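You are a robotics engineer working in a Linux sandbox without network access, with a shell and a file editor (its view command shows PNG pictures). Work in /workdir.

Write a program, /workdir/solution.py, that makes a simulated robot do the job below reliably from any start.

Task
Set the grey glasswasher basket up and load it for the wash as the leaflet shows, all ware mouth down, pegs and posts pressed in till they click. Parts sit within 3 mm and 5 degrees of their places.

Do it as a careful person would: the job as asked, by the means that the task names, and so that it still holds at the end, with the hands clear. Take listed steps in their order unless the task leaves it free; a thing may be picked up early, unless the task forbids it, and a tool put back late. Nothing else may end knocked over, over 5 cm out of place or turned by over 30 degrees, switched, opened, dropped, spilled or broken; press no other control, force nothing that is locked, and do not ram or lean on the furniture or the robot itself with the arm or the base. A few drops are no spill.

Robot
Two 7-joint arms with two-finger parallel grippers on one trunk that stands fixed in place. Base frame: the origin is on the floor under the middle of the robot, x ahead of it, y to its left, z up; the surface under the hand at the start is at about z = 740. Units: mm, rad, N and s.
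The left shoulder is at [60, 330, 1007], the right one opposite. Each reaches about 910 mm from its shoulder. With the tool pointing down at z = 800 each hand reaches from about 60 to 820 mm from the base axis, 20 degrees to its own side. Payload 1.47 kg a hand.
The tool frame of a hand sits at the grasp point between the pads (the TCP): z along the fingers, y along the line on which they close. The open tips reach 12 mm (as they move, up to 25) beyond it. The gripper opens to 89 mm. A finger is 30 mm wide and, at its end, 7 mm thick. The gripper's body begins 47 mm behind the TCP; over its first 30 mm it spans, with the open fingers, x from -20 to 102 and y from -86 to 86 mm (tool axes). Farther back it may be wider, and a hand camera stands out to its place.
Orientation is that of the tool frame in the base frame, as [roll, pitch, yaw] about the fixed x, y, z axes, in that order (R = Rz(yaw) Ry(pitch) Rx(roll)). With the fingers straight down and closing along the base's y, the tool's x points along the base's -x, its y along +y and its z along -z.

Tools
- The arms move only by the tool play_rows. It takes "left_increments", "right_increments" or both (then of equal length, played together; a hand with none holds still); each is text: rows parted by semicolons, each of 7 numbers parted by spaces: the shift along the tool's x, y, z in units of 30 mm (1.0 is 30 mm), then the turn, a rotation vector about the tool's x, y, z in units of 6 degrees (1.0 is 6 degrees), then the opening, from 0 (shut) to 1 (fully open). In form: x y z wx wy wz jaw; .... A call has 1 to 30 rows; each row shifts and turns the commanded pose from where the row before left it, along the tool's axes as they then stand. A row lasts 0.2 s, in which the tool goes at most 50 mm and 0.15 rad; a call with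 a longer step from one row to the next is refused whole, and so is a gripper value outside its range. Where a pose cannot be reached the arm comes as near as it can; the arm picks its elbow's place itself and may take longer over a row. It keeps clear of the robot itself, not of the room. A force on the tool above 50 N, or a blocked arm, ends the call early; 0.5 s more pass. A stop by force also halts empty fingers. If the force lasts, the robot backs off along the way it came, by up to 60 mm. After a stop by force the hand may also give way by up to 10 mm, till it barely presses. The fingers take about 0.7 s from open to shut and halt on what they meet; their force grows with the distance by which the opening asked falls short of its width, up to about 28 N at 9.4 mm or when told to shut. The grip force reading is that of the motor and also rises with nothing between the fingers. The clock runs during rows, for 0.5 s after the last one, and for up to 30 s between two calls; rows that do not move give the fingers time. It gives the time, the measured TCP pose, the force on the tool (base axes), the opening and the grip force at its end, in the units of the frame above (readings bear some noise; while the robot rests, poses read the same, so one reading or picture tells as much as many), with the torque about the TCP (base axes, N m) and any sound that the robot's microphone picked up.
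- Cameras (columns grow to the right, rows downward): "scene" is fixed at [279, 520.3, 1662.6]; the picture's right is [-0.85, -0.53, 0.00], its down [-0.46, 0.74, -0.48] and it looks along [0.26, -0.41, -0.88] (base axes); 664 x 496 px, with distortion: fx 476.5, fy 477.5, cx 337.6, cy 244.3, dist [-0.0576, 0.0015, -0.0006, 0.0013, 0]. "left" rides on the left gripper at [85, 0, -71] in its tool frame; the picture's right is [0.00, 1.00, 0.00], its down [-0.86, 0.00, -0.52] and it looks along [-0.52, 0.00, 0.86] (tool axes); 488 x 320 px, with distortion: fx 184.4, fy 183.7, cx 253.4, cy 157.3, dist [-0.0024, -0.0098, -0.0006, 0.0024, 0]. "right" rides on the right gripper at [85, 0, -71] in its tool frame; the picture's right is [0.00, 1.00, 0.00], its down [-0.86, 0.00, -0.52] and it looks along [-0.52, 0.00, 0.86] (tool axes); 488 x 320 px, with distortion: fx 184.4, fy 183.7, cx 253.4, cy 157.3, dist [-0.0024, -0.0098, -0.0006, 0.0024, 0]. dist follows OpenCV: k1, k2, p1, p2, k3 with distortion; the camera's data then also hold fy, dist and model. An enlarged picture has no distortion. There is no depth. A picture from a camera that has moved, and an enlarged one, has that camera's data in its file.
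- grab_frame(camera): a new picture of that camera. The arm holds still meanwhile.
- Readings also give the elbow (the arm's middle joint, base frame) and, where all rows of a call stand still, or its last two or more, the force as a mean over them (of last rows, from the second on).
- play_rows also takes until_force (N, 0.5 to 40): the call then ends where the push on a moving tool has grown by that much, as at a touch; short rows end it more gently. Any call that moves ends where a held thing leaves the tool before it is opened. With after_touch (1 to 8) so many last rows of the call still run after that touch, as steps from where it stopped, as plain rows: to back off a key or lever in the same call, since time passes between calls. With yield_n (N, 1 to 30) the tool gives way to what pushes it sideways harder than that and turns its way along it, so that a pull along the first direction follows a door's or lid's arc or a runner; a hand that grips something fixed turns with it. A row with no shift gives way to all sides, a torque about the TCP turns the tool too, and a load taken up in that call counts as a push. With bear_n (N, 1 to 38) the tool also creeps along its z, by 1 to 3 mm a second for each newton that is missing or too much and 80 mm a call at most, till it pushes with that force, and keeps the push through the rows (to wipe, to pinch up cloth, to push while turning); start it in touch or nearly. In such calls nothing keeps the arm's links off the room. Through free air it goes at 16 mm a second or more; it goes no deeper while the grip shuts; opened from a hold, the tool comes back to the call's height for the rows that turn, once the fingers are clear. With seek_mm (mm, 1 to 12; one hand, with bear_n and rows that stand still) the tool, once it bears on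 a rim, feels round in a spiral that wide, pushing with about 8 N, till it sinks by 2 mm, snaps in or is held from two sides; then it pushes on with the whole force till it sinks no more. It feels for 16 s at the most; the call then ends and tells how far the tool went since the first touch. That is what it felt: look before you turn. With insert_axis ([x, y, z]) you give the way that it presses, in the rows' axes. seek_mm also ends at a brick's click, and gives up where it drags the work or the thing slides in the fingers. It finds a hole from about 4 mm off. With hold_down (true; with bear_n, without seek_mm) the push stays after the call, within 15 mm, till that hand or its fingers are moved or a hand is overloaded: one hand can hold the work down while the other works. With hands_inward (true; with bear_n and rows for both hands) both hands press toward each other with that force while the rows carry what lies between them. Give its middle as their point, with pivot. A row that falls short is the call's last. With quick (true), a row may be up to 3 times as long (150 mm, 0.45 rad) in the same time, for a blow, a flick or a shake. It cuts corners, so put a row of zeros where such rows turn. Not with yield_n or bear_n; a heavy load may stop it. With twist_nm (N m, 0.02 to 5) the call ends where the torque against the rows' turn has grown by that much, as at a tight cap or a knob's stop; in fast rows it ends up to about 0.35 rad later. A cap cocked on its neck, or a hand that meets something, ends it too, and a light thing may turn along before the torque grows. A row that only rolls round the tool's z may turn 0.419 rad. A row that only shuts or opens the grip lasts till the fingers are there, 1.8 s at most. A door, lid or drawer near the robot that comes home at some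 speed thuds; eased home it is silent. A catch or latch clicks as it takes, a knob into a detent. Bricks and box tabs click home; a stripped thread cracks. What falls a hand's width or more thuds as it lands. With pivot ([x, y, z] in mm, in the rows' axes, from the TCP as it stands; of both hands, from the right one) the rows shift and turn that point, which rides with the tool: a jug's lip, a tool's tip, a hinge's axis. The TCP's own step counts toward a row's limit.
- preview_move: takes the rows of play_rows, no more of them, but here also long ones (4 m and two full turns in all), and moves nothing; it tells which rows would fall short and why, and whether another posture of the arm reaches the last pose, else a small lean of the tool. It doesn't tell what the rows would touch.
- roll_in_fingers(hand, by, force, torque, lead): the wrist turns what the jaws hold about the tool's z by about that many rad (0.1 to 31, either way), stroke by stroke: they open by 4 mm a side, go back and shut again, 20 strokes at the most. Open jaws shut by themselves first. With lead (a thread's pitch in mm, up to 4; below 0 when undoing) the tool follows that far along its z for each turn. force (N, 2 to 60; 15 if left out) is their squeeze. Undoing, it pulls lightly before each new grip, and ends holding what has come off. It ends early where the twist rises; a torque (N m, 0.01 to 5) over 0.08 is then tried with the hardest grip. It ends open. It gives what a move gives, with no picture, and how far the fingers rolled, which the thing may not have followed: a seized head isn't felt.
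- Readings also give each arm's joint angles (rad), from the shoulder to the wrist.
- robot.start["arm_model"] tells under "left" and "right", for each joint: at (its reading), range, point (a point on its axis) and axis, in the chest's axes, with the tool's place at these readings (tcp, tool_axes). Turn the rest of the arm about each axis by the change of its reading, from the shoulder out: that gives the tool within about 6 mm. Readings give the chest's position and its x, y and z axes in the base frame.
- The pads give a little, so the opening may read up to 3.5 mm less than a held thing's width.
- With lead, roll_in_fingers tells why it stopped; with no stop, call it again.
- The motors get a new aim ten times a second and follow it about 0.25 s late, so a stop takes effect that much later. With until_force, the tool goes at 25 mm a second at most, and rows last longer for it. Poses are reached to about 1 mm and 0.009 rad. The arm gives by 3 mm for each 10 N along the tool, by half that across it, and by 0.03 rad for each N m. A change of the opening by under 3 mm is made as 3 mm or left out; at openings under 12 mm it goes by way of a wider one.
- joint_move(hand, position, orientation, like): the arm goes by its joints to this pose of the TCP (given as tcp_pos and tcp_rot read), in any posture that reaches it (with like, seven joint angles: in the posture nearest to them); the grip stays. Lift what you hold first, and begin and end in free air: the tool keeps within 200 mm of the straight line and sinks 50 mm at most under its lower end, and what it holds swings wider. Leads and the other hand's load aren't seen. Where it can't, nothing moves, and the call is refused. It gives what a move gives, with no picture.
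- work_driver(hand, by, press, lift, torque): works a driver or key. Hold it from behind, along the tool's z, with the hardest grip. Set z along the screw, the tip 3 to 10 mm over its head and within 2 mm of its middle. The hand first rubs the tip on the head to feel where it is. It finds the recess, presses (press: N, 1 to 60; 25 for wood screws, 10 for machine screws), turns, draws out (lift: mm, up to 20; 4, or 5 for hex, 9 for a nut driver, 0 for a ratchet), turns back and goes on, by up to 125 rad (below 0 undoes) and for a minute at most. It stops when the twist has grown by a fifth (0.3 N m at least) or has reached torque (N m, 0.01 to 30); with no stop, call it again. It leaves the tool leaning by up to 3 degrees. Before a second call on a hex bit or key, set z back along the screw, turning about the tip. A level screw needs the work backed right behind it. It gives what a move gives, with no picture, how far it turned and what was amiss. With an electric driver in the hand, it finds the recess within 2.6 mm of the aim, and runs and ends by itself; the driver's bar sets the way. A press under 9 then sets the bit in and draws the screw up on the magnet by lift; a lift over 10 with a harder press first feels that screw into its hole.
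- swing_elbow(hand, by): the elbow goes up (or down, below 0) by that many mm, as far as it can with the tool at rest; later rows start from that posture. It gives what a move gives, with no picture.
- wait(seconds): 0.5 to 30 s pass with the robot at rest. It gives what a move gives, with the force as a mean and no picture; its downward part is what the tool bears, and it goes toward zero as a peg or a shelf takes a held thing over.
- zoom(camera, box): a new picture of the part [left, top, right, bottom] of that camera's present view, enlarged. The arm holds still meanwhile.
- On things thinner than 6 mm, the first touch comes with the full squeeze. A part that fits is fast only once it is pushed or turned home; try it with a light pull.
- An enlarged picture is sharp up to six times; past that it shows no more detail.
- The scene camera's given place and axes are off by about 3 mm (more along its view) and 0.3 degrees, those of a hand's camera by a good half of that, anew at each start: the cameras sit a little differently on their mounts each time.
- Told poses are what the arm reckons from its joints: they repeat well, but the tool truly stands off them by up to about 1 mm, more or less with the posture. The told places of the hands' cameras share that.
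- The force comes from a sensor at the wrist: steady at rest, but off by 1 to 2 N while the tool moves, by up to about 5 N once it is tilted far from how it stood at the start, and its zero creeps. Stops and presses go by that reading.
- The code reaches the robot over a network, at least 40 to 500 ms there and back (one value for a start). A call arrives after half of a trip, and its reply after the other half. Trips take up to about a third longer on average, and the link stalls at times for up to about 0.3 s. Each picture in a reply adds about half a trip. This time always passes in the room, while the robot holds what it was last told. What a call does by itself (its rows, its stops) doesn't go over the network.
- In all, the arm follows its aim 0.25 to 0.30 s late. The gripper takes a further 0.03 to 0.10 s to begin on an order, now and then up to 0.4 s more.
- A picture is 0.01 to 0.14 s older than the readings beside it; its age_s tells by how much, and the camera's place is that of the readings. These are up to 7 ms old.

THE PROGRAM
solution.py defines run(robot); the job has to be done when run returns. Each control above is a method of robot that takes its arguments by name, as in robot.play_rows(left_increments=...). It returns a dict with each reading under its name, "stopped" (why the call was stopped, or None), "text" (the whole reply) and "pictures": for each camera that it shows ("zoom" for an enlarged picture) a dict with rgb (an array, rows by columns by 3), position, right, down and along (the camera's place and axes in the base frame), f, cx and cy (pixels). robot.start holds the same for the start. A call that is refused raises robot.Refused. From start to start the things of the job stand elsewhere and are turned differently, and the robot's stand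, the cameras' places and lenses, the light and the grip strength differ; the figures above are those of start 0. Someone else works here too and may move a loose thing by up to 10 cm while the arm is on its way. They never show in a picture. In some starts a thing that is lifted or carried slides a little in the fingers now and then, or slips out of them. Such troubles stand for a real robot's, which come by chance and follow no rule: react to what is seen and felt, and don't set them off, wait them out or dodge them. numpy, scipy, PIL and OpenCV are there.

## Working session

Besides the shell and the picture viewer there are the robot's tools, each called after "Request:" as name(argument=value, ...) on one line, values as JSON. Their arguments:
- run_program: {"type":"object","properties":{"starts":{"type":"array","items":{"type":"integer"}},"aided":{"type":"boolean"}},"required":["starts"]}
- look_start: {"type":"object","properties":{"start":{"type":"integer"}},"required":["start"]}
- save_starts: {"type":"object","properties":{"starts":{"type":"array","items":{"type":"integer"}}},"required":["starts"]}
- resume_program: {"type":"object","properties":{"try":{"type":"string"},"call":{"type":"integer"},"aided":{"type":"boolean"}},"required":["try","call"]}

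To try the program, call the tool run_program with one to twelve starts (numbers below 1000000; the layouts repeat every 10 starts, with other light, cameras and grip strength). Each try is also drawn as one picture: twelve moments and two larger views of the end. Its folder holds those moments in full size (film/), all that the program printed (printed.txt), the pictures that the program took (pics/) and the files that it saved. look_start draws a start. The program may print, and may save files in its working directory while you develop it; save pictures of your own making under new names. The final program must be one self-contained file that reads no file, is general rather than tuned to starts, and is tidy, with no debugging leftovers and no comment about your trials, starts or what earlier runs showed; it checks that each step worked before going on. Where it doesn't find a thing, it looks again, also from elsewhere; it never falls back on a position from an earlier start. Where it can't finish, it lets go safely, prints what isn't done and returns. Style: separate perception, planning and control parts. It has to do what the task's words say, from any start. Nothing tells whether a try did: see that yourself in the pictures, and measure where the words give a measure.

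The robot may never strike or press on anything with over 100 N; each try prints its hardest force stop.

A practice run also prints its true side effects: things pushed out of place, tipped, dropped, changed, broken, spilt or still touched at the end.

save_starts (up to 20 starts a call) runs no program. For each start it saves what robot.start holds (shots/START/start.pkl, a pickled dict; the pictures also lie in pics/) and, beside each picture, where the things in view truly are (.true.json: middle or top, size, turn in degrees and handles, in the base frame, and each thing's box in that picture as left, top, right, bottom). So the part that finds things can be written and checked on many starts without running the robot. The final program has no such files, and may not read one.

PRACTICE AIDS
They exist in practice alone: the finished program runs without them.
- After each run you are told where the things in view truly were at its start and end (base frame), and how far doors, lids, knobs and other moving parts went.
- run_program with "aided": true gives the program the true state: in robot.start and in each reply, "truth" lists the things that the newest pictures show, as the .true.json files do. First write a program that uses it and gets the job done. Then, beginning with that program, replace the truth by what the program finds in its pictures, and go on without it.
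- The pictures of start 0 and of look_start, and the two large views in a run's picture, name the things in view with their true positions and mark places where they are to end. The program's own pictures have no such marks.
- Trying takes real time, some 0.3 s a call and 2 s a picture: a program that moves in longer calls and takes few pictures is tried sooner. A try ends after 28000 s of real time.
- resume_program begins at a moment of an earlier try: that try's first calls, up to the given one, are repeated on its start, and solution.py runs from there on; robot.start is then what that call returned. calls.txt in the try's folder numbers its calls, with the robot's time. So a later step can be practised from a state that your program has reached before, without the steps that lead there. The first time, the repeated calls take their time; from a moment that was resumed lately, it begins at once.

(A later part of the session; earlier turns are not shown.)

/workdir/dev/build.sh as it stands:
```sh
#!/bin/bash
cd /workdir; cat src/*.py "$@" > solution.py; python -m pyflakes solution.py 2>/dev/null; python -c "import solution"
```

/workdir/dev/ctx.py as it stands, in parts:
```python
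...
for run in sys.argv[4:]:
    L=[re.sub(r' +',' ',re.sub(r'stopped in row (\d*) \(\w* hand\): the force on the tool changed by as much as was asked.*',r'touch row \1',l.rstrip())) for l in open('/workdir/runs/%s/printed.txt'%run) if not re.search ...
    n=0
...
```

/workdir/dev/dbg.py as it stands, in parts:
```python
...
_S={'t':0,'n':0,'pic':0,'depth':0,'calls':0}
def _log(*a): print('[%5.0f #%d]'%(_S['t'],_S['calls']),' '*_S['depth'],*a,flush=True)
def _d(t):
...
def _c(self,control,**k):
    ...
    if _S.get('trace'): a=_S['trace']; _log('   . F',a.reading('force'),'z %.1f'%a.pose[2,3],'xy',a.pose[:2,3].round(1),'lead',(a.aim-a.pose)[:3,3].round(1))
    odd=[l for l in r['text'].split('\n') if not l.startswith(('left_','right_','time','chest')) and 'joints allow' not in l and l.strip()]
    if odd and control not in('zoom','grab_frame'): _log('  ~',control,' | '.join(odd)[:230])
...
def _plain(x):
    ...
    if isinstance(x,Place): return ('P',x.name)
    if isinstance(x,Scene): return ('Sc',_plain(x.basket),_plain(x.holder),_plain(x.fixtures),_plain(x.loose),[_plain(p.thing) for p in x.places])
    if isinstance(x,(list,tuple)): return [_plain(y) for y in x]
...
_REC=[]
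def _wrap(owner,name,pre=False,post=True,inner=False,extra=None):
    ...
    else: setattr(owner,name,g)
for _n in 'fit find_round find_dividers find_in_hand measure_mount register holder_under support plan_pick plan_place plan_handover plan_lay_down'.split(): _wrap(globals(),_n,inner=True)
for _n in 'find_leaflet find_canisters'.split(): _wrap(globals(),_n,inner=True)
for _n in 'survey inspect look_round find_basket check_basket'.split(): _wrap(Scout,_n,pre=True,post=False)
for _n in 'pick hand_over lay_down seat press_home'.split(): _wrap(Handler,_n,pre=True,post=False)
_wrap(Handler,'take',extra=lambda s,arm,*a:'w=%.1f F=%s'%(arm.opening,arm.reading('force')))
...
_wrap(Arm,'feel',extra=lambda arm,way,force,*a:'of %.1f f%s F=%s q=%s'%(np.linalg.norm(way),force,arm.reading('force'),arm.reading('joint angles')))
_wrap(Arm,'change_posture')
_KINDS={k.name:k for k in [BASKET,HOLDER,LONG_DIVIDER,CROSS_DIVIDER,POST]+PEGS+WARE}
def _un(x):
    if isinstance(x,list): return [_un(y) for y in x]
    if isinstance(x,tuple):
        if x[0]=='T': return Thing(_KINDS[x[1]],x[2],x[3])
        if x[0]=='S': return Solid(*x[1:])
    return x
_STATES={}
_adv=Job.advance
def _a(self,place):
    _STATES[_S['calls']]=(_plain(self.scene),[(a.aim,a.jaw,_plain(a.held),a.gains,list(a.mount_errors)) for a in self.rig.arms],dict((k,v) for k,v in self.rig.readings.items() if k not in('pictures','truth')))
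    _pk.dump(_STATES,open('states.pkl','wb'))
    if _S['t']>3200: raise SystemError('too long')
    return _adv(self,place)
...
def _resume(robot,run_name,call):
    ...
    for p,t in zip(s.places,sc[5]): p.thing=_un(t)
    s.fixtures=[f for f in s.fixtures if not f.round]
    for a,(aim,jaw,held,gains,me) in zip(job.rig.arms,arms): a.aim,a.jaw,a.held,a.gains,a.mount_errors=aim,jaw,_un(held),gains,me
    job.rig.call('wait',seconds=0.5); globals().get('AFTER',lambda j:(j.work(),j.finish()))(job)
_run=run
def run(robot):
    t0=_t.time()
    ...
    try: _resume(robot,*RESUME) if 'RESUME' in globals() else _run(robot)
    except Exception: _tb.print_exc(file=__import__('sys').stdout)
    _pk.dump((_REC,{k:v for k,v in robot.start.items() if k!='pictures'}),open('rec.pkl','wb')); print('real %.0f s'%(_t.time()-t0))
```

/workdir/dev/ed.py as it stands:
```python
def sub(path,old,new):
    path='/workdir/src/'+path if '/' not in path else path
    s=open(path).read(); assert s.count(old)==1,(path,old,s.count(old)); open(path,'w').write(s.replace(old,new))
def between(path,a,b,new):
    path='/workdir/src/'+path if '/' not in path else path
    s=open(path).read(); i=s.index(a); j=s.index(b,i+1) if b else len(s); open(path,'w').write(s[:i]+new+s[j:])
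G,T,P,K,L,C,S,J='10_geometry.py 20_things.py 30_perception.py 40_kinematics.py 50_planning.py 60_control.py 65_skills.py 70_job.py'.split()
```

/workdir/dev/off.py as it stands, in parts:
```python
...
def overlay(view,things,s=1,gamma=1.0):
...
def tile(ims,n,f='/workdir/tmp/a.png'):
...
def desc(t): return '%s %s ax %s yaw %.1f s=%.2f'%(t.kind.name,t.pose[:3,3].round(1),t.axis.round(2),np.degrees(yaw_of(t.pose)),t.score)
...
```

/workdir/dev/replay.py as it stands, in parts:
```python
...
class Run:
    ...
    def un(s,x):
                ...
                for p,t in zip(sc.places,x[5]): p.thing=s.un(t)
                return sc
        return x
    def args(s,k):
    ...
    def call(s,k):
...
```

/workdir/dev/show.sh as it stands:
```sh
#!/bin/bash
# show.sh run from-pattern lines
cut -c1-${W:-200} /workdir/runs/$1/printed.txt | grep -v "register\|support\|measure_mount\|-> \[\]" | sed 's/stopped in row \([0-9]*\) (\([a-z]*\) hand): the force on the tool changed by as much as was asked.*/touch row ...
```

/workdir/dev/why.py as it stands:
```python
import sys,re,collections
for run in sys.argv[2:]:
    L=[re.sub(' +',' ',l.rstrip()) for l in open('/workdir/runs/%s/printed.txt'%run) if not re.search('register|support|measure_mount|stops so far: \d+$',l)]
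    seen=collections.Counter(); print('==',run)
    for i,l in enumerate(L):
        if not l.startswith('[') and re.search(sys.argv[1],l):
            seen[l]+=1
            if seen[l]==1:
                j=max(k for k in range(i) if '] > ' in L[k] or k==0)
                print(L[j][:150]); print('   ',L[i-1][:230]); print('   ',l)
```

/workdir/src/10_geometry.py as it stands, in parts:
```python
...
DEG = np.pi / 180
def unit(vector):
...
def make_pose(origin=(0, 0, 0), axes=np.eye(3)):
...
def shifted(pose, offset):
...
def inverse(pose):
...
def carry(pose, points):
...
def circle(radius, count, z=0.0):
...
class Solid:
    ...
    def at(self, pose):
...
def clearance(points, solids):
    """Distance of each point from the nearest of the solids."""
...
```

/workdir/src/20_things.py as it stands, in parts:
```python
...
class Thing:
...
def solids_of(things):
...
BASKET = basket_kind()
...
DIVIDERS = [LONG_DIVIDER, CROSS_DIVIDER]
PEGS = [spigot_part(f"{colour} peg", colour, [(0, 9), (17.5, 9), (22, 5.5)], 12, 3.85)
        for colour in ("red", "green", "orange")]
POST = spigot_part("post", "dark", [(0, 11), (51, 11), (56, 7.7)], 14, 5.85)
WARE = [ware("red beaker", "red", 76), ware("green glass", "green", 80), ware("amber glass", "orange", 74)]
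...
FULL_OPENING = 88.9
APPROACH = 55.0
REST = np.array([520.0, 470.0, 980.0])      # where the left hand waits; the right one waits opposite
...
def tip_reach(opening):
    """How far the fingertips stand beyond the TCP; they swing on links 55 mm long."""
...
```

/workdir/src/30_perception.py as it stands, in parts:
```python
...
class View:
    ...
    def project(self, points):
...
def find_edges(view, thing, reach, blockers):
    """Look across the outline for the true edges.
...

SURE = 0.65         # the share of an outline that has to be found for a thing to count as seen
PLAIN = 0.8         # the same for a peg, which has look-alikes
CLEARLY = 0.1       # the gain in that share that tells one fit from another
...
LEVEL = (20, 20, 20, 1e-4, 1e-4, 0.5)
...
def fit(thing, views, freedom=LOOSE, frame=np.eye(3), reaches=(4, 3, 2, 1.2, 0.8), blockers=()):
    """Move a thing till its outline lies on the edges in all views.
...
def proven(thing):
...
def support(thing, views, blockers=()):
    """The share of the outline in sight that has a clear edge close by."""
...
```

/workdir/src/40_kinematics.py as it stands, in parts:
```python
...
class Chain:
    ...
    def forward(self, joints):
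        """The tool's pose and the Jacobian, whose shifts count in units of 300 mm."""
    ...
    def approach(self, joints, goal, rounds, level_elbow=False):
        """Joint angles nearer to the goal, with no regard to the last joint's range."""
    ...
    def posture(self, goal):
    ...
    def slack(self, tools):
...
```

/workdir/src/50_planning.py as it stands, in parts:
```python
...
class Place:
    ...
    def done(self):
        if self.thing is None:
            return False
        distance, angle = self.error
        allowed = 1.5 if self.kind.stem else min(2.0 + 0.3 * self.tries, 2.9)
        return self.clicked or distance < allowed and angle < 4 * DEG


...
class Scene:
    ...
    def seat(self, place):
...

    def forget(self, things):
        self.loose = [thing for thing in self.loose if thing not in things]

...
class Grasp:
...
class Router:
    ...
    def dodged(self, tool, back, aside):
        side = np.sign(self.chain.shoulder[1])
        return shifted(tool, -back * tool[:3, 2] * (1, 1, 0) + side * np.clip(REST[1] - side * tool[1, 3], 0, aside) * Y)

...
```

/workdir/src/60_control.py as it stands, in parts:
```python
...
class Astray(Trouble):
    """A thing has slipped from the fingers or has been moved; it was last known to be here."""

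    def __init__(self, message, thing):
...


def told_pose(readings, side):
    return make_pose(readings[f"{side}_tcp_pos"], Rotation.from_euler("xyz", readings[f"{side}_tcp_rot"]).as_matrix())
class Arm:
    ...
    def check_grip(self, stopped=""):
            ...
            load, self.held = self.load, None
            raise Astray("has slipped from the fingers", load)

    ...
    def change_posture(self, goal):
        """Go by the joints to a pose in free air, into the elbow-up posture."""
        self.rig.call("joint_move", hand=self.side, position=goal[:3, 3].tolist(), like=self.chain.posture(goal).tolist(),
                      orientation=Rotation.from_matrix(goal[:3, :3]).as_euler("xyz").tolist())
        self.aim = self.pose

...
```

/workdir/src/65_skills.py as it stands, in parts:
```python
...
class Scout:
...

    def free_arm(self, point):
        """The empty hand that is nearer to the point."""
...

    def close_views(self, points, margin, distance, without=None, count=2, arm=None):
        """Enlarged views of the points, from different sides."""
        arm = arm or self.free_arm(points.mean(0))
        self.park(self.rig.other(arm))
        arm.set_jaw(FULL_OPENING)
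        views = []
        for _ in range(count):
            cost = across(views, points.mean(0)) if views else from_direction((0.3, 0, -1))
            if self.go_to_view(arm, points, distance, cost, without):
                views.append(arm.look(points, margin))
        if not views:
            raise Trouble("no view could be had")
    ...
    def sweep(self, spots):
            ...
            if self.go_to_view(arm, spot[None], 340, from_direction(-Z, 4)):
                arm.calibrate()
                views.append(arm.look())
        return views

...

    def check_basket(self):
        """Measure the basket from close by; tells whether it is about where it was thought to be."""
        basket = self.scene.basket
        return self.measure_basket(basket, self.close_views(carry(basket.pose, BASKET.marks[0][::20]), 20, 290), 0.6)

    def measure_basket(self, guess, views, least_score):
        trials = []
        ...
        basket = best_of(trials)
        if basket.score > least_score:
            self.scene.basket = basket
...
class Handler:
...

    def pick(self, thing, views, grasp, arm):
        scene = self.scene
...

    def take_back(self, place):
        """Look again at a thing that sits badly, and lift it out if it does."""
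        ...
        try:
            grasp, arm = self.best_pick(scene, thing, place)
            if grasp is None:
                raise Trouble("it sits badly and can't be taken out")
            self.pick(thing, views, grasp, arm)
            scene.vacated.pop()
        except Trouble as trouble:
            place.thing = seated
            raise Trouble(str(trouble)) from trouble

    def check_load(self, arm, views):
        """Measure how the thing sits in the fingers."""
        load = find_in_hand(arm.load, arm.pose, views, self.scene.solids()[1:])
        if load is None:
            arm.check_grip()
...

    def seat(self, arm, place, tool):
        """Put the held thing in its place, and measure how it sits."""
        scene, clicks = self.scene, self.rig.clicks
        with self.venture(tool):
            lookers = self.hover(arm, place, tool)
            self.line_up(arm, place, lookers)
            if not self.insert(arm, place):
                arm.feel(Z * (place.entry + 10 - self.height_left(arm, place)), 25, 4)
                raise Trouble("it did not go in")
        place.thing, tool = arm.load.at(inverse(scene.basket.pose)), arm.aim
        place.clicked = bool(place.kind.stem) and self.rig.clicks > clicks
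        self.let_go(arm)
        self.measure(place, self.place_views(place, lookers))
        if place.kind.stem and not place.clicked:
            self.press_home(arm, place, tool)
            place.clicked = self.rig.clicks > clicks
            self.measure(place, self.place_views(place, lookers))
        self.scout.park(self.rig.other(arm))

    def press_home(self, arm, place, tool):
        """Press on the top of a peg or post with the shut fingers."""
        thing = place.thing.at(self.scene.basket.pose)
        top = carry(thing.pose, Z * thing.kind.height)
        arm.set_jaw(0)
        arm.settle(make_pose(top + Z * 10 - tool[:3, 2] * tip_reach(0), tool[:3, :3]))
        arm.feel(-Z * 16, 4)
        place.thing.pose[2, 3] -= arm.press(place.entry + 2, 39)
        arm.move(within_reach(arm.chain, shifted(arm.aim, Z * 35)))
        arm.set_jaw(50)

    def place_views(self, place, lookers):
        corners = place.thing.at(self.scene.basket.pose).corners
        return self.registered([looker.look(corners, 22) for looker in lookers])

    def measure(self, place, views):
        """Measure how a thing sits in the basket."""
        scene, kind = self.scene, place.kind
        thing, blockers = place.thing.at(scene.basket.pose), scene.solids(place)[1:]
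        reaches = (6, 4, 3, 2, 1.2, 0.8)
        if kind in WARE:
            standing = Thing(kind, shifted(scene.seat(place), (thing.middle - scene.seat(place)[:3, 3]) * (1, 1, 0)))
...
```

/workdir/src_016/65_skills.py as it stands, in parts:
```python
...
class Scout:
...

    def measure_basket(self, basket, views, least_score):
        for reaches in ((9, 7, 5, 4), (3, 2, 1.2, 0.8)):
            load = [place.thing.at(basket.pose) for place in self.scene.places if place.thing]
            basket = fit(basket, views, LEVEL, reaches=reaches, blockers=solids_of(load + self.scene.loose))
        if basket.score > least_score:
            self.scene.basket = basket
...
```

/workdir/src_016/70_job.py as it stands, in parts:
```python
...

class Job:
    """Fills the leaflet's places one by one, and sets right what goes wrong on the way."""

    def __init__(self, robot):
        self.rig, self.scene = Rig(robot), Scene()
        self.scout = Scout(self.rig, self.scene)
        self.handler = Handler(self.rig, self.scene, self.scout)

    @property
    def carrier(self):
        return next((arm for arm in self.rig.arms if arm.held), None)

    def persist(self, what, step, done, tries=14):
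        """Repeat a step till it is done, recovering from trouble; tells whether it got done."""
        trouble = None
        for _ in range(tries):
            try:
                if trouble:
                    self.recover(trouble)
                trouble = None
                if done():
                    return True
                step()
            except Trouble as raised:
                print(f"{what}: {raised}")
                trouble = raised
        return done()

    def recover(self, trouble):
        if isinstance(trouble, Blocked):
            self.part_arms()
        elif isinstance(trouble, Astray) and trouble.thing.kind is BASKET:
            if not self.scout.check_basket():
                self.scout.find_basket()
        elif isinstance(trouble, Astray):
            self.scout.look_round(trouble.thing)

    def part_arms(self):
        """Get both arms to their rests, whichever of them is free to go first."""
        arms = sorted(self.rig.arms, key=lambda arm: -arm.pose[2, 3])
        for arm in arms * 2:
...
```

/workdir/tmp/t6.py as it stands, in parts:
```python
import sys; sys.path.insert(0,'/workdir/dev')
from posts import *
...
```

```bash
cd /workdir/dev && cat > /tmp/p3.py <<'E'
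import sys; sys.path.insert(0,'/workdir/dev')
from ed import *
between(S,"    def take_back(","    def check_load(","")
between(S,"    def seat(self, arm, place, tool):","    def measure(",'''    def seat(self, arm, place, tool):
        """Put the held thing in its place, and measure how it sits."""
        scene, clicks = self.scene, self.rig.clicks
        with self.venture(tool):
            lookers = self.hover(arm, place, tool)
            self.line_up(arm, place, lookers)
            if not self.insert(arm, place):
                arm.feel(Z * (place.entry + 10 - self.height_left(arm, place)), 25, 4)
                raise Trouble("it did not go in")
        seated = arm.load
        place.thing = seated.at(inverse(scene.basket.pose))
        place.clicked = bool(place.kind.stem) and self.rig.clicks > clicks
        self.let_go(arm)
        self.measure(place, self.registered([looker.look(seated.corners, 22) for looker in lookers]))
        self.scout.park(self.rig.other(arm))

    def mend(self, place):
        """Look again at a thing that sits badly; press it home, or lift it out for another try."""
        scene = self.scene
        views = self.scout.close_views(place.thing.at(scene.basket.pose).corners, 22, 230, place)
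        self.measure(place, self.registered(views))
        if place.done:
            return
        seated, thing = place.thing, place.thing.at(scene.basket.pose)
        place.thing, place.tries = None, place.tries + 1
        if thing.score < 0.4:
            raise Astray("is not in its place", thing)
        grasp, arm = self.best_pick(scene, thing, place)
        try:
            if grasp is None:
                raise Trouble("it sits badly and can't be taken out")
            if place.kind.stem and place.tries % 3 and np.linalg.norm((seated.pose - place.pose)[:2, 3]) < 2.5:
                place.thing = seated
                self.press_home(arm, place, (thing.pose @ grasp.tool)[:3, :3])
            else:
                self.pick(thing, views, grasp, arm)
                scene.vacated.pop()
        finally:
            place.thing = None if arm.held else seated

    def press_home(self, arm, place, axes):
        """Press on the top of a peg or post with the shut fingers."""
        top = carry(self.scene.basket.pose @ place.thing.pose, Z * place.kind.height)
        tool, clicks = make_pose(top + Z * 10 - axes[:, 2] * tip_reach(0), axes), self.rig.clicks
        self.scout.park(self.rig.other(arm))
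        arm.set_jaw(0)
        self.scout.travel(arm, shifted(tool, Z * 10))
        arm.settle(tool)
        arm.feel(-Z * 16, 4)
        arm.press(place.entry + 2, 39)
        place.clicked = self.rig.clicks > clicks
        place.thing.pose[2, 3] += (carry(arm.pose, Z * tip_reach(0)) - top)[2] * place.clicked
        arm.move(within_reach(arm.chain, shifted(arm.aim, Z * APPROACH)))

''')
sub(S,'''        place.thing.pose[2, 3] += (carry(arm.pose, Z * tip_reach(0)) - top)[2] * place.clicked
''','''        if place.clicked:
            place.thing = Thing(place.kind, place.pose)
''')
sub(S,'''        grasp, arm = self.best_pick(scene, thing, place)
        try:
            if grasp is None:
                raise Trouble("it sits badly and can't be taken out")
            if place.kind.stem and place.tries % 3 and np.linalg.norm((seated.pose - place.pose)[:2, 3]) < 2.5:
                place.thing = seated
                self.press_home(arm, place, (thing.pose @ grasp.tool)[:3, :3])
            else:
                self.pick(thing, views, grasp, arm)
                scene.vacated.pop()
        finally:
            place.thing = None if arm.held else seated
''','''        grasp, arm = self.best_pick(scene, thing, place)
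        place.thing = seated
        if grasp is None:
            raise Trouble("it sits badly and can't be taken out")
        if place.kind.stem and place.tries % 3 and np.linalg.norm((seated.pose - place.pose)[:2, 3]) < 2.5:
            return self.press_home(arm, place, (thing.pose @ grasp.tool)[:3, :3])
        self.grab(thing, views, grasp, arm, scene.solids(place))
        place.thing = None
        arm.feel(Z * (place.entry + 10), 25, 4)
''')
between(S,"    def pick(self, thing","    def check_load(",'''    def grab(self, thing, views, grasp, arm, solids):
        """Go to a thing among the given solids, see that it is still there, and close the hand on it."""
        self.scout.park(self.rig.other(arm))
        arm.set_jaw(grasp.opening)
        with self.venture(thing.pose @ grasp.tool):
            self.scout.travel(arm, backed(thing.pose @ grasp.tool, APPROACH))
            view = arm.look(thing.corners, 8)
            freedom = (2, 2, 2, 0.03, 0.03, 0.03) if thing.kind.stem else (2, 2, 0.5, 0.002, 0.002, 0.01)
            seen = fit(thing, views + [view], freedom, reaches=(2.5, 1.5, 1), blockers=solids[1:])
            if support(seen, [view], solids[1:]) < 0.45:
                raise Astray("is no longer where it was", thing)
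            if not self.take(arm, seen, seen.pose @ grasp.tool, grasp):
                raise Astray("did not come between the fingers", thing)

    def pick(self, thing, views, grasp, arm):
        self.grab(thing, views, grasp, arm, self.scene.solids(thing))
        self.scene.forget([thing])
        self.scene.vacated.append(arm.load)
        arm.feel(Z * 24, 20, 4)

''')
sub(S,'''    def free_arm(self, point):''','''    def spread(self, arm):
        """Open a hand fully, after lifting it if it has no room for that."""
        if room(arm.pose, FULL_OPENING, self.scene.solids(), 22) < 22:
            self.travel(arm, within_reach(arm.chain, shifted(arm.aim, Z * 70)))
        arm.set_jaw(FULL_OPENING)

    def free_arm(self, point):''')
sub(S,'''        arm.set_jaw(FULL_OPENING)
        views = []
        for _ in range(count):''','''        self.spread(arm)
        views = []
        for _ in range(count):''')
sub(S,'''            arm.set_jaw(FULL_OPENING)
            if self.go_to_view(arm, spot''','''            self.spread(arm)
            if self.go_to_view(arm, spot''')
sub(S,'''    def close_views(self, points, margin, distance, without=None, count=2, arm=None):''','''    def close_views(self, points, margin, distance, without=None, count=2):''')
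sub(S,"        arm = arm or self.free_arm(points.mean(0))\n","        arm = self.free_arm(points.mean(0))\n")
sub(S,'''    def check_basket(self):
        """Measure the basket from close by; tells whether it is about where it was thought to be."""
        basket = self.scene.basket
        return self.measure_basket(basket, self.close_views(carry(basket.pose, BASKET.marks[0][::20]), 20, 290), 0.6)
''','''    def basket_views(self):
        return self.close_views(carry(self.scene.basket.pose, BASKET.marks[0][::20]), 20, 290)

    def check_basket(self):
        """Measure the basket from close by; tells whether it is about where it was thought to be."""
        return self.measure_basket(self.scene.basket, self.basket_views(), 0.6)
''')
between(J,"class Job:","def run(robot)",'''class Job:
    """Fills the leaflet's places one by one, and sets right what goes wrong on the way."""

    def __init__(self, robot):
        self.rig, self.scene = Rig(robot), Scene()
        self.scout = Scout(self.rig, self.scene)
        self.handler = Handler(self.rig, self.scene, self.scout)

    @property
    def carrier(self):
        return next((arm for arm in self.rig.arms if arm.held), None)

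    def persist(self, what, step, done=None, tries=24):
        """Repeat a step till it is done, or else till it goes through; tells whether that came about."""
        trouble = None
        for _ in range(tries):
            try:
                if trouble:
                    self.recover(trouble)
                trouble = None
                if done and done():
                    return True
                step()
                if not done:
                    return True
            except Trouble as raised:
                print(f"{what}: {raised}")
                trouble = raised
        return bool(done and done())

    def recover(self, trouble):
        self.part_arms(all_the_way=isinstance(trouble, Blocked))
        if isinstance(trouble, Astray) and trouble.thing.kind is BASKET:
            if not self.scout.check_basket():
                self.scout.find_basket()
        elif isinstance(trouble, Astray):
            self.scout.look_round(trouble.thing)

    def part_arms(self, all_the_way=True):
        """Get the arms to their rests, whichever is free to go first; or else only one of them."""
        arms = sorted(self.rig.arms, key=lambda arm: (bool(arm.held), -arm.pose[2, 3]))
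        for attempt, arm in enumerate(arms * 3):
            if not all_the_way and any(arm.parked for arm in arms):
                return
            try:
                self.scout.park(arm)
            except Blocked:
                if attempt:
                    away = unit((arm.pose - self.rig.other(arm).pose)[:3, 3] * (1, 1, 0))
                    arm.feel(40 * away + 40 * Z, 8, 5)

    def get_ready(self):
        for arm in self.rig.arms:
            arm.change_posture(arm.rest)
        self.scout.find_basket()
        self.scout.survey(WARE)
        self.scout.survey(DIVIDERS + PEGS + [POST])

    def advance(self, place):
        """Take the next step that brings a thing to this place."""
        arm = self.carrier
        if arm is None:
            return self.handler.mend(place) if place.thing else self.fetch(place)
        if arm.held.kind is place.kind and not place.thing:
            _, tool = plan_place(arm.chain, self.scene, place, arm.grasp)
            if tool is not None:
                return self.handler.seat(arm, place, tool)
            plan = plan_handover(arm.chain, self.rig.other(arm).chain, self.scene, place, arm.grasp)
            if plan is not None:
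                return self.handler.hand_over(arm, *plan)
        return self.handler.lay_down(arm)

    def fetch(self, place):
        """Pick up a thing for the place, or else a neighbour that bars the way to it."""
        scene = self.scene
        thing, views = self.scout.locate(place.kind)
        grasp, arm = self.handler.best_pick(scene, thing, place)
        if grasp is not None:
            return self.handler.pick(thing, views, grasp, arm)
        scene.misses.append(thing.middle)
        for other in sorted(scene.loose, key=lambda other: np.linalg.norm(other.middle - thing.middle))[1:3]:
            if other.kind.stem and self.handler.best_pick(scene.variant([other]), thing, place)[0] is not None:
                return self.shift(other)
        raise Trouble(f"the {thing.kind.name} lies where it can't be taken")

    def shift(self, hint):
        """Move a peg or post to a free spot."""
        place = self.scene.next_place(hint.kind)
        thing = None
        if place and not self.carrier:
            thing, views = self.scout.inspect(hint)
        if thing:
            grasp, arm = self.handler.best_pick(self.scene, thing, place)
            if grasp is None:
                raise Trouble(f"the {thing.kind.name} lies where it can't be taken")
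            self.handler.pick(thing, views, grasp, arm)
        if self.carrier:
            self.handler.lay_down(self.carrier)

    def hemmed_in_posts(self):
        """The posts that could not be reached once the ware stands in the basket."""
        scene, loaded = self.scene, self.scene.variant(loaded=True)
        return [thing for thing in scene.loose
                if thing.kind is POST and proven(thing) and clearance(thing.middle, [scene.inside]) < 110
                and self.handler.best_pick(loaded, thing, loaded.next_place(POST))[0] is None]

    def review(self):
        """Measure all the ware once more, since later steps may have shifted it."""
        views = self.handler.registered(self.scout.basket_views())
        for place in self.scene.places:
            if place.kind in WARE:
                self.handler.measure(place, views)

    def work(self):
        """Go through the places in their order; tells whether all of them got done."""
        first_ware = next(place for place in self.scene.places if place.kind in WARE)
        for place in self.scene.places:
            if place is first_ware and not place.thing:
                for post in self.hemmed_in_posts():
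                    self.persist("making room", lambda: self.shift(post), tries=3)
            if not self.persist(place.name, lambda: self.advance(place), lambda: place.done):
                return False
        return True

    def finish(self):
        self.persist("letting go", lambda: self.handler.lay_down(self.carrier), lambda: not self.carrier, 5)
        self.persist("parking", self.part_arms, lambda: all(arm.parked for arm in self.rig.arms), 3)
        for place in self.scene.places:
            if not place.done:
                print(f"not done: the {place.name}")

    def run(self):
        if self.persist("looking over the table", self.get_ready, tries=3) and self.work():
            self.persist("last look", self.review, tries=3)
            self.work()
        self.finish()


''')
D='/workdir/dev/dbg.py'
sub(D,'''def _log(*a): print('[%5.0f #%d]'%(_S['t'],_S['calls']),' '*_S['depth'],*a,flush=True)''','''_print=print
def _log(*a):
    with open('log.txt','a') as f: _print('[%5.0f #%d]'%(_S['t'],_S['calls']),' '*_S['depth'],*a,file=f)
def print(*a):
    with open('log.txt','a') as f: _print(*a,file=f)
    _S['said']=_S.get('said',0)+1
    if _S['said']<6 or str(a[0]).startswith(('not done','real','Traceback')): _print(*a)''')
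sub(D,"and 'joints allow' not in l and l.strip()]","and 'joints allow' not in l and l.strip() and 'stops so far' not in l and 'every row is in reach' not in l]")
sub(D,"'fit find_round find_dividers","'steady_fit refit_spigot fit find_round find_dividers")
sub(D,"'pick hand_over lay_down seat press_home'","'pick mend hand_over lay_down seat press_home'")
sub(D,"_wrap(Arm,'change_posture')","""_wrap(Arm,'change_posture')
_route=Scout.route
def _r(self,arm,goal):
    t0=_t.time(); r=_route(self,arm,goal)
    if r is None or _t.time()-t0>3:
        _REC.append(('route',[_plain(self.scene),arm.side,goal,[(a.aim,a.pose,a.joints,a.opening,_plain(a.held)) for a in self.rig.arms]],{},None))
        _log('route r%d'%(len(_REC)-1),arm.side,_d(arm.aim),_d(goal),'NONE' if r is None else len(r),'(%.0fs)'%(_t.time()-t0))
    return r
Scout.route=_r
_wrap(Job,'review',pre=True,post=False)""")
sub(D,"if _S['t']>3200","if _S['t']>3600")
sub(D,"_tb.print_exc(file=__import__('sys').stdout)","print(_tb.format_exc())")
sub(D,"print('real %.0f s'%(_t.time()-t0))","print('real %.0f s, sim %.0f s, %d lines'%(_t.time()-t0,_S['t'],_S.get('said',0)))")
sub(D,"    _pk.dump(_STATES,open('states.pkl','wb'))\n","    _pk.dump(_STATES,open('states.pkl','wb')); _pk.dump((_REC,{}),open('rec.pkl','wb'))\n")
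sub(D,"[_plain(p.thing) for p in x.places])","[_plain(p.thing) for p in x.places],[p.clicked for p in x.places],_plain(x.vacated),list(x.misses),list(x.failed_tools))")
sub(D,"    s.fixtures=[f for f in s.fixtures if not f.round]\n","""    for p,c in zip(s.places,sc[6] if len(sc)>6 else [bool(p.thing and p.kind.stem) for p in s.places]): p.clicked=c
    if len(sc)>6: s.vacated,s.misses,s.failed_tools=_un(sc[7]),sc[8],sc[9]
""")
sub(D,"lambda j:(j.work(),j.finish())","lambda j:(j.work() and (j.review(),j.work()),j.finish())")
sub('/workdir/dev/replay.py',"                return sc\n","                if len(x)>6: sc.vacated,sc.misses,sc.failed_tools=s.un(x[7]),x[8],x[9]\n                return sc\n")
for f in ('show.sh','ctx.py','why.py'):
    s=open('/workdir/dev/'+f).read().replace('printed.txt','log.txt'); open('/workdir/dev/'+f,'w').write(s)
E
python /tmp/p3.py; cd ..; for r in runs/016_*; do ln -sf printed.txt $r/log.txt; done; dev/build.sh dev/dbg.py; grep -n "close_views(\|setbacks\|hand_solids" src/*.py | cut -c1-150; awk 'length>120{print FILENAME": "FNR}' src/*.py; ls runs/016_start30
```

```text
src/20_things.py:195:def hand_solids(tool, opening):
src/50_planning.py:315:    giver = [solid.at(held.tool) for solid in finger_solids(held.width)] + hand_solids(held.tool, held.opening)
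src/50_planning.py:401:        cost += hand_cost(taker, tool, grasp.opening, links + hand_solids(pose @ held.tool, held.opening))
src/60_control.py:76:        return self.chain.link_solids(self.joints) + hand_solids(self.pose, self.opening)
src/60_control.py:81:        return self.chain.link_solids(joints) + hand_solids(tool, self.opening)
src/60_control.py:188:        blockers = hand_solids(self.pose, self.opening)[:-1] + self.rig.other(self).solids
src/65_skills.py:83:    def close_views(self, points, margin, distance, without=None, count=2):
src/65_skills.py:123:        return self.close_views(carry(self.scene.basket.pose, BASKET.marks[0][::20]), 20, 290)
src/65_skills.py:161:        self.note([thing.kind], self.close_views(spot[None], 150, 300, count=3), *around(spot, 135), anyhow=True)
src/65_skills.py:206:        views = self.close_views(hint.skin(25), 50 if kind.stem else 15, 200 if kind.stem else 250, hint)
src/65_skills.py:448:        views = self.scout.close_views(place.thing.at(scene.basket.pose).corners, 22, 230, place)
src/50_planning.py: 511
src/60_control.py: 178
calls.txt
film.png
log.txt
printed.txt
rec.pkl
solution.py
start.pkl
states.pkl
v
```

```bash
cd /workdir/dev && cat > /tmp/p4.py <<'E'
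import sys; sys.path.insert(0,'/workdir/dev')
from ed import *
sub(C,'''    """A thing has slipped from the fingers or has been moved; it was last known to be here."""
''','''    """A thing is not where it was last known to be."""
''')
sub(C,'''def told_pose(''','''class Slipped(Astray):
    """A thing has left the fingers."""


def told_pose(''')
sub(C,'raise Astray("has slipped from','raise Slipped("has slipped from')
sub(C,'''        self.rig.call("joint_move", hand=self.side, position=goal[:3, 3].tolist(), like=self.chain.posture(goal).tolist(),
                      orientation=Rotation.from_matrix(goal[:3, :3]).as_euler("xyz").tolist())''','''        self.rig.call("joint_move", hand=self.side, position=goal[:3, 3].tolist(),
                      orientation=Rotation.from_matrix(goal[:3, :3]).as_euler("xyz").tolist(),
                      like=self.chain.posture(goal).tolist())''')
sub(L,'''        return shifted(tool, -back * tool[:3, 2] * (1, 1, 0) + side * np.clip(REST[1] - side * tool[1, 3], 0, aside) * Y)''','''        aside = np.clip(REST[1] - side * tool[1, 3], 0, aside)
        return shifted(tool, side * aside * Y - back * tool[:3, 2] * (1, 1, 0))''')
sub(L,'''        if self.thing is None:
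            return False
        distance, angle = self.error
        allowed = 1.5 if self.kind.stem else min(2.0 + 0.3 * self.tries, 2.9)
        return self.clicked or distance < allowed and angle < 4 * DEG
''','''        if self.clicked or self.thing is None or self.thing.score < GLIMPSED:
            return self.clicked
        distance, angle = self.error
        if self.kind.stem:
            return distance < 1.5 and self.tries > 1
        return distance < min(2.0 + 0.3 * self.tries, 2.9) and angle < 4 * DEG
''')
sub(P,'''SURE = 0.65         # the share of an outline that has to be found for a thing to count as seen
''','''GLIMPSED = 0.45     # the share of its outline that shows a thing to be where it is expected
SURE = 0.65         # the share that has to be found for a thing to count as seen
''')
sub(S,"solids[1:]) < 0.45:","solids[1:]) < GLIMPSED:")
sub(S,"        if thing.score < 0.4:","        if thing.score < GLIMPSED:")
sub(S,"        place.thing = seated.at(inverse(scene.basket.pose))\n","        place.thing = Thing(place.kind, inverse(scene.basket.pose) @ seated.pose)\n")
sub(J,'''        elif isinstance(trouble, Astray):
            self.scout.look_round(trouble.thing)
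''','''        elif isinstance(trouble, Astray):
            place = self.scene.place_under(trouble.thing) if isinstance(trouble, Slipped) else None
            if place:
                place.thing = Thing(place.kind, place.pose)
            else:
                self.scout.look_round(trouble.thing)
''')
sub(L,'''    def forget(self, things):''','''    def place_under(self, thing):
        """The empty place into which the thing may have fallen."""
        place = self.next_place(thing.kind)
        return place if place and np.linalg.norm((self.seat(place) - thing.pose)[:2, 3]) < 12 else None

    def forget(self, things):''')
E
python /tmp/p4.py; cd ..; dev/build.sh dev/dbg.py; grep -h "ERR" runs/016_start3?/log.txt | awk '{k=$0; sub(/.*measure /,"",k); sub(/ \[.*/,"",k); n=split(k,a," "); s=$0; sub(/.*deg s/,"",s); sub(/ .*/,"",s); print a[n], s}' | sort | awk '{v[$1]=v[$1]" "$2} END{for(k in v) print k, substr(v[k],1,150)}'; grep -c press_home runs/016_start3?/log.txt | tr '\n' ' '
cat > tmp/t10.py <<'E'
import sys; sys.path.insert(0,'/workdir/dev')
from replay import *
r=Run('016_start32')
for k,x in enumerate(r.rec[:14]):
    if x[0]=='fit' and x[1][0][1]=='basket' and tuple(x[2]['reaches'])==(9,7,5,4):
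        a,kw,res=r.args(k); out=[]
        for rise in (0,-4,4):
            b=Thing(BASKET,shifted(a[0].pose,Z*rise))
            for reaches in ((9,7,5,4),(3,2,1.2,.8)): b=fit(b,a[1],LEVEL,reaches=reaches)
            out.append(desc(b))
        print(k,desc(a[0]),len(a[1]),*out,sep='\n   ')
E
python tmp/t10.py
```

```text
divider  0.76 0.79 0.81 0.82 0.88 0.89 0.89 0.89 0.89 0.90 0.90 0.91 0.91 0.91 0.91 0.91 0.92 0.92 0.92 0.92 0.92 0.92 0.92 0.93 0.93 0.93 0.93 0.93 0.93 0.93
beaker  0.53 0.56 0.56 0.58 0.58 0.59 0.63 0.65 0.66 0.68 0.68 0.69 0.70 0.70 0.70 0.71 0.72 0.73 0.74 0.74 0.75 0.75 0.77 0.78 0.78 0.78 0.81
glass  0.58 0.61 0.63 0.68 0.68 0.68 0.70 0.71 0.71 0.71 0.72 0.72 0.72 0.72 0.72 0.73 0.74 0.74 0.74 0.75 0.75 0.75 0.76 0.76 0.76 0.76 0.77 0.78 0.78 0.79
peg  0.83 0.87 0.88 0.91 0.91 0.94 0.94 0.96 0.96 0.98 0.99 0.99 0.99 0.99 0.99 0.99 0.99 1.00 1.00 1.00 1.00 1.00 1.00 1.00 1.00 1.00
post  0.88 0.89 0.90 0.91 0.91 0.94 0.95 0.95 0.96 0.96 0.97 0.97 0.97 0.97 0.98 0.98 0.98 0.99 0.99 0.99 1.00 1.00 1.00
runs/016_start30/log.txt:0 runs/016_start31/log.txt:0 runs/016_start32/log.txt:1 runs/016_start33/log.txt:0 runs/016_start34/log.txt:1 runs/016_start35/log.txt:1 runs/016_start36/log.txt:0 runs/016_start37/log.txt:0 runs/016_start38/log.txt:1 runs/016_start39/log.txt:0 1
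   basket [556. -50. 790.] ax [0. 0. 1.] yaw 0.0 s=0.00
   1
   basket [556.1 -48.9 790.6] ax [-0. -0.  1.] yaw -0.0 s=0.88
   basket [556.1 -48.9 790.6] ax [-0. -0.  1.] yaw -0.0 s=0.88
   basket [556.1 -48.9 790.6] ax [-0. -0.  1.] yaw -0.0 s=0.88
3
   basket [556.1 -48.9 790.6] ax [-0. -0.  1.] yaw -0.1 s=0.88
   2
   basket [558.3 -49.2 793. ] ax [-0.  0.  1.] yaw -0.0 s=0.79
   basket [558.3 -49.2 793. ] ax [-0.  0.  1.] yaw -0.0 s=0.79
   basket [558.3 -49.2 793. ] ax [-0.  0.  1.] yaw -0.0 s=0.79
```

```bash
cd /workdir/dev && cat > /tmp/p5.py <<'E'
import sys; sys.path.insert(0,'/workdir/dev')
from ed import *
between(S,"    def measure_basket(","        if basket.score > least",'''    def measure_basket(self, basket, views, least_score):
        for reaches in ((9, 7, 5, 4), (3, 2, 1.2, 0.8)):
            load = [place.thing.at(basket.pose) for place in self.scene.places if place.thing]
            basket = fit(basket, views, LEVEL, reaches=reaches, blockers=solids_of(load + self.scene.loose))
''')
sub(S,'''                views.append(arm.look(points, margin))
''','''                arm.calibrate()
                views.append(arm.look(points, margin))
''')
E
python /tmp/p5.py; cd ..; head -12 runs/016_start32/log.txt | cut -c1-150
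cat > tmp/t11.py <<'E'
import sys,re; sys.path.insert(0,'/workdir/dev')
from replay import *
ims=[]
for st in (35,37,38):
    r=Run('016_start%d'%st); L=open(r.root+'log.txt').read().split('\n')
    for i,l in enumerate(L):
        if 'ERR' in l and ('glass' in l or 'beaker' in l):
            k=int(re.search(r'fit r(\d+)',L[i-1]).group(1)); a,kw,res=r.args(k); views=a[1]; bl=a[5]
            sc=next(r.un(x[1][1]) for x in r.rec[k::-1] if x[0]=='plan_place')
            name=re.search(r'measure (.*?) \[',l).group(1); place=next(p for p in sc.places if p.name==name); seat=sc.seat(place)
            st0=Thing(place.kind,shifted(seat,(a[0].middle-seat[:3,3])*(1,1,0)))
            t=fit(st0,views,(5,5,.3,.001,.001,.1),reaches=(6,4,3,2,1.2,.8),blockers=bl)
            single=[fit(st0,[v],(5,5,.3,.001,.001,.1),reaches=(6,4,3,2,1.2,.8),blockers=bl) for v in views]
            e=lambda t:carry(inverse(seat),t.middle)[:2]
            print(st,name.ljust(20),'old',e(res),'%.2f'%res.score,'new',e(t),'%.2f'%t.score,'|',*[(e(s),round(float(s.score),2)) for s in single])
            if t.score<.72 and len(ims)<6:
                for v in views:
                    im=overlay(v,[],1,.7); P,N,off,cl=find_edges(v,t,2.5,bl)
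                    for (u,w),o,c in zip(v.project(P),off,cl): cv2.circle(im,(int(u+.5),int(w+.5)),1,(0,255,0) if c>.5 and abs(o)<1 else (255,0,255),-1)
                    ims.append(im)
tile(ims,3)
E
python tmp/t11.py
```

```text
[    3 #1]  change_posture  right -> None  (3s)
[    7 #2]  change_posture  left -> None  (4s)
[    7 #2]  > find_basket
[   11 #4]   measure_mount r0 -> [-0.5   1.04  3.68]  
[   11 #5]   fit r1 [v2] -> <basket [556.1 -48.9 790.6] ax[-0. -0.  1.] yaw-0.1 s0.88>  
[   11 #5]   fit r2 [v2] -> <basket [556.1 -48.9 790.6] ax[-0. -0.  1.] yaw-0.1 s0.88>  
[   11 #5]   > check_basket
[   22 #10]    fit r3 [v3 v4] -> <basket [557.9 -49.3 792.9] ax[-0.  0.  1.] yaw0.0 s0.82>  
[   22 #10]    fit r4 [v3 v4] -> <basket [558.3 -49.2 793. ] ax[-0.  0.  1.] yaw-0.0 s0.79>  
[   22 #10]  > survey [red beaker green glass amber glass]
[   31 #13]   measure_mount r5 -> [-0.39 -0.23 -0.13]  
[   35 #16]   measure_mount r6 -> [0.06 0.12 0.06]  Traceback (most recent call last):
  File "/workdir/tmp/t11.py", line 10, in <module>
    name=re.search(r'measure (.*?) \[',l).group(1); place=next(p for p in sc.places if p.name==name); seat=sc.seat(place)
                                                          ~~~~^^^^^^^^^^^^^^^^^^^^^^^^^^^^^^^^^^^^^^
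StopIteration
```

```bash
cd /workdir; sed -i "s/name=re.search(r'measure (.\*?) \\\\\[',l).group(1);/name=re.search(r'measure +(.*?) \\\\[',l).group(1).strip();/" tmp/t11.py; python tmp/t11.py
```

```text
35 right red beaker     old [ 0.74 -1.34] 0.63 new [ 0.73 -1.36] 0.61 | (array([ 0.82, -1.38]), 0.61) (array([ 0.71, -1.38]), 0.62)
35 middle red beaker    old [ 0.53 -0.32] 0.58 new [ 0.55 -0.31] 0.55 | (array([ 0.57, -0.29]), 0.55) (array([ 0.46, -0.77]), 0.62)
35 left red beaker      old [ 0.71 -1.36] 0.70 new [ 0.66 -1.4 ] 0.73 | (array([ 0.82, -1.49]), 0.72) (array([ 0.59, -1.48]), 0.71)
35 right green glass    old [ 0.24 -0.37] 0.74 new [ 0.24 -0.33] 0.73 | (array([ 0.54, -0.32]), 0.82) (array([ 0.07, -1.3 ]), 0.56)
35 middle green glass   old [ 0.55 -2.33] 0.75 new [ 0.84 -2.42] 0.73 | (array([ 1.09, -2.41]), 0.77) (array([ 0.46, -2.61]), 0.71)
35 left green glass     old [ 0.15 -1.25] 0.72 new [ 0.16 -1.25] 0.72 | (array([ 0.37, -1.3 ]), 0.68) (array([ 0.03, -1.55]), 0.75)
35 right amber glass    old [ 0.09 -1.01] 0.92 new [ 0.18 -1.03] 0.92 | (array([ 0.21, -1.04]), 0.89) (array([ 0.09, -0.92]), 0.96)
35 middle amber glass   old [ 0.36 -0.25] 0.68 new [-0.02 -0.9 ] 0.70 | (array([-0.11, -0.76]), 0.7) (array([-0.34, -1.93]), 0.73)
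35 left amber glass     old [-0.17 -0.8 ] 0.81 new [-0.23 -0.76] 0.81 | (array([ 0.1 , -0.82]), 0.8) (array([-0.48, -0.7 ]), 0.79)
37 right red beaker     old [ 0.66 -0.01] 0.66 new [0.72 0.07] 0.65 | (array([0.74, 0.14]), 0.6) (array([ 0.91, -0.67]), 0.77)
37 middle red beaker    old [ 0.44 -0.05] 0.78 new [ 0.45 -0.2 ] 0.77 | (array([ 0.32, -0.18]), 0.68) (array([ 0.61, -0.44]), 0.95)
37 left red beaker      old [-0.82 -0.18] 0.72 new [-0.79 -0.25] 0.69 | (array([-0.95, -0.05]), 0.76) (array([-0.67, -0.61]), 0.68)
37 right green glass    old [ 1.12 -0.1 ] 0.74 new [ 1.25 -0.09] 0.71 | (array([ 1.3 , -0.12]), 0.78) (array([1.1 , 0.15]), 0.68)
37 middle green glass   old [ 0.18 -1.75] 0.75 new [ 0.54 -1.66] 0.72 | (array([ 0.57, -1.63]), 0.74) (array([-0.47, -1.72]), 0.78)
37 left green glass     old [ 0.07 -1.6 ] 0.82 new [ 0.04 -1.58] 0.83 | (array([ 0.25, -1.59]), 0.79) (array([-0.41, -1.27]), 0.81)
37 right amber glass    old [-0.57 -1.38] 0.81 new [-0.29 -1.47] 0.81 | (array([-0.09, -1.39]), 0.74) (array([-0.21, -2.08]), 0.84)
37 middle amber glass   old [0.1 0. ] 0.85 new [ 0.49 -0.27] 0.82 | (array([ 0.66, -0.07]), 0.76) (array([ 0.8 , -0.75]), 0.9)
37 left amber glass     old [ 0.63 -0.7 ] 0.70 new [ 0.61 -0.63] 0.72 | (array([ 0.68, -0.66]), 0.68) (array([ 0.51, -0.42]), 0.76)
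38 right red beaker     old [0.21 1.26] 0.69 new [0.12 1.17] 0.68 | (array([0.11, 1.17]), 0.68) (array([0.02, 0.47]), 0.64)
38 middle red beaker    old [-0.42  1.39] 0.75 new [-0.42  1.53] 0.74 | (array([-0.64,  1.54]), 0.75) (array([-0.32,  1.46]), 0.77)
38 left red beaker      old [-0.51 -0.77] 0.78 new [-0.67 -0.49] 0.78 | (array([-0.76, -0.56]), 0.79) (array([-0.6 , -0.23]), 0.77)
38 right green glass    old [ 1.1  -0.18] 0.71 new [ 1.15 -0.1 ] 0.71 | (array([ 1.3 , -0.08]), 0.74) (array([1.07, 0.88]), 0.69)
38 middle green glass   old [-0.47 -3.37] 0.73 new [-0.45 -3.37] 0.75 | (array([-0.34, -3.33]), 0.78) (array([-0.42, -3.58]), 0.64)
38 left green glass     old [0.66 1.55] 0.63 new [1.04 0.19] 0.70 | (array([ 1.5 , -0.01]), 0.67) (array([0.4 , 0.09]), 0.76)
38 right amber glass    old [-0.58 -1.56] 0.83 new [-0.53 -1.53] 0.85 | (array([-0.54, -1.53]), 0.83) (array([-0.65, -1.29]), 0.87)
38 middle amber glass   old [ 0.25 -0.23] 0.85 new [ 0.16 -0.07] 0.89 | (array([-0.27, -0.32]), 0.83) (array([0.21, 0.17]), 0.91)
38 left amber glass     old [-0.4   1.14] 0.72 new [-0.05 -0.69] 0.63 | (array([ 0.14, -0.7 ]), 0.54) (array([-0.3 , -0.79]), 0.83)
```

View /workdir/tmp/a.png

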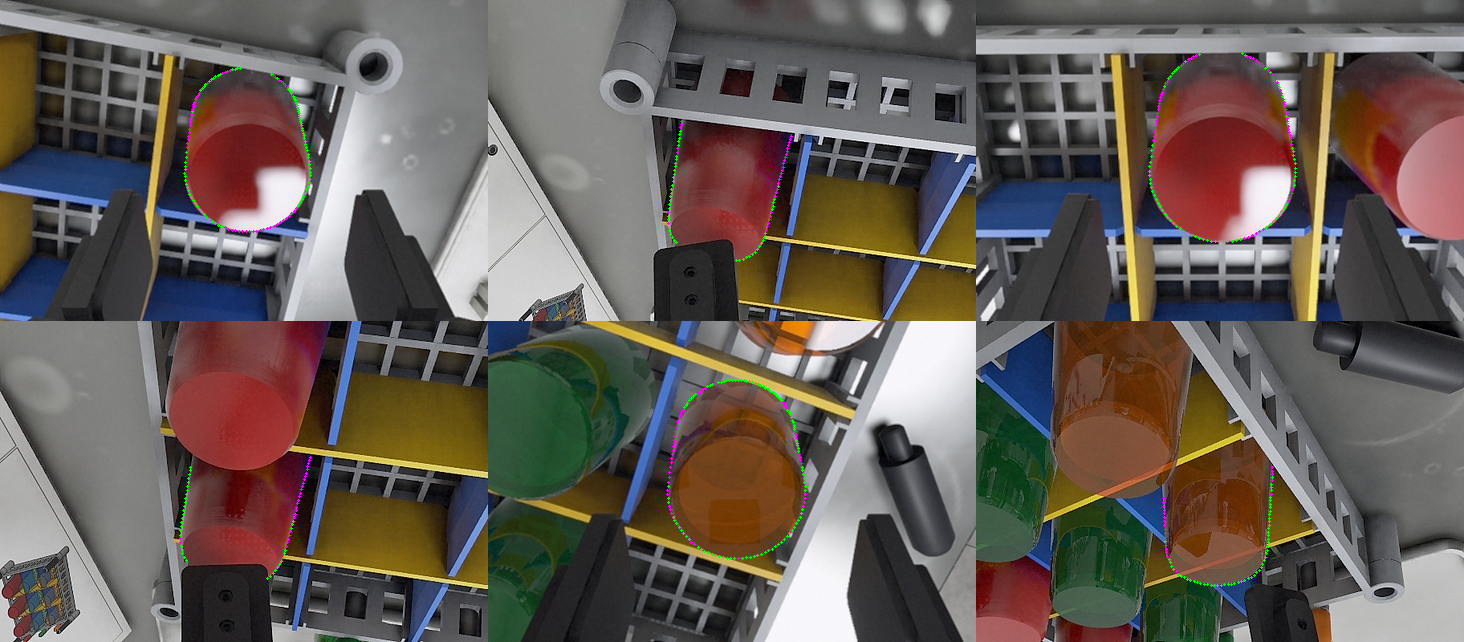

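```bash
cd /workdir; sed -i 's/^GLIMPSED = 0.45 /GLIMPSED = 0.4  /' src/30_perception.py; cat > tmp/t12.py <<'E'
import sys,re; sys.path.insert(0,'/workdir/dev')
from replay import *
r=Run('016_start35')
ks=[k for k,x in enumerate(r.rec) if x[0]=='plan_pick' and x[1][3][1]=='post' and x[1][3][2][0,3]>860]
print(ks)
for k in ks[:2]:
    a,kw,res=r.args(k); ch=a[0]; th=a[3]; print(desc(th),res[0],ch.shoulder)
    if ch.shoulder[1]>0: continue
    t0=time.time(); print('now',plan_pick(*a)[0],time.time()-t0)
    import collections; why=collections.Counter(); sol=a[2].solids(th); best=[]
    for g in side_grasps(POST)+end_grasps(POST):
        for s in spins(POST,10):
            sp=g.spun(s); tool=th.pose@sp.tool
            if tool[2,2]>-.45: continue
            if ch.slack(tool)<=0: why['slack']+=1; continue
            if room(tool,sp.opening,sol,4)<.8: why['room']+=1; continue
            wrist = tool[:3, 3] - ch.WRIST_BACK * tool[:3, 2] - ch.shoulder
            q=np.array([ch.base_sense * np.arctan2(wrist[1], wrist[0]), 0.3, 0, 1.6, 0, 1.2, 0])
            for p in blend(ch.forward(q)[0],tool,.5,300): q,_=ch.approach(q,p,2,True)
            q,ok=ch.approach(q,tool,15,True); why['ok' if ok else 'noik']+=1
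            best.append((round(tool[2,2],2),ok,round(float(ch.slack(tool))),q))
    print(why)
    for b in sorted(best,key=lambda b:b[0])[:60:6]: print(b)
E
python tmp/t12.py
```

```text
[465, 466, 467, 468, 469, 470]
post [ 883.2 -197.3  747. ] ax [0.6  0.79 0.09] yaw -42.8 s=0.85 inf [  60.13 -330.18 1007.1 ]
now inf 1.2054932117462158
Counter({'slack': 8412, 'room': 644})
post [ 883.2 -197.3  747. ] ax [0.6  0.79 0.09] yaw -42.8 s=0.85 inf [  59.87  329.82 1007.1 ]
```

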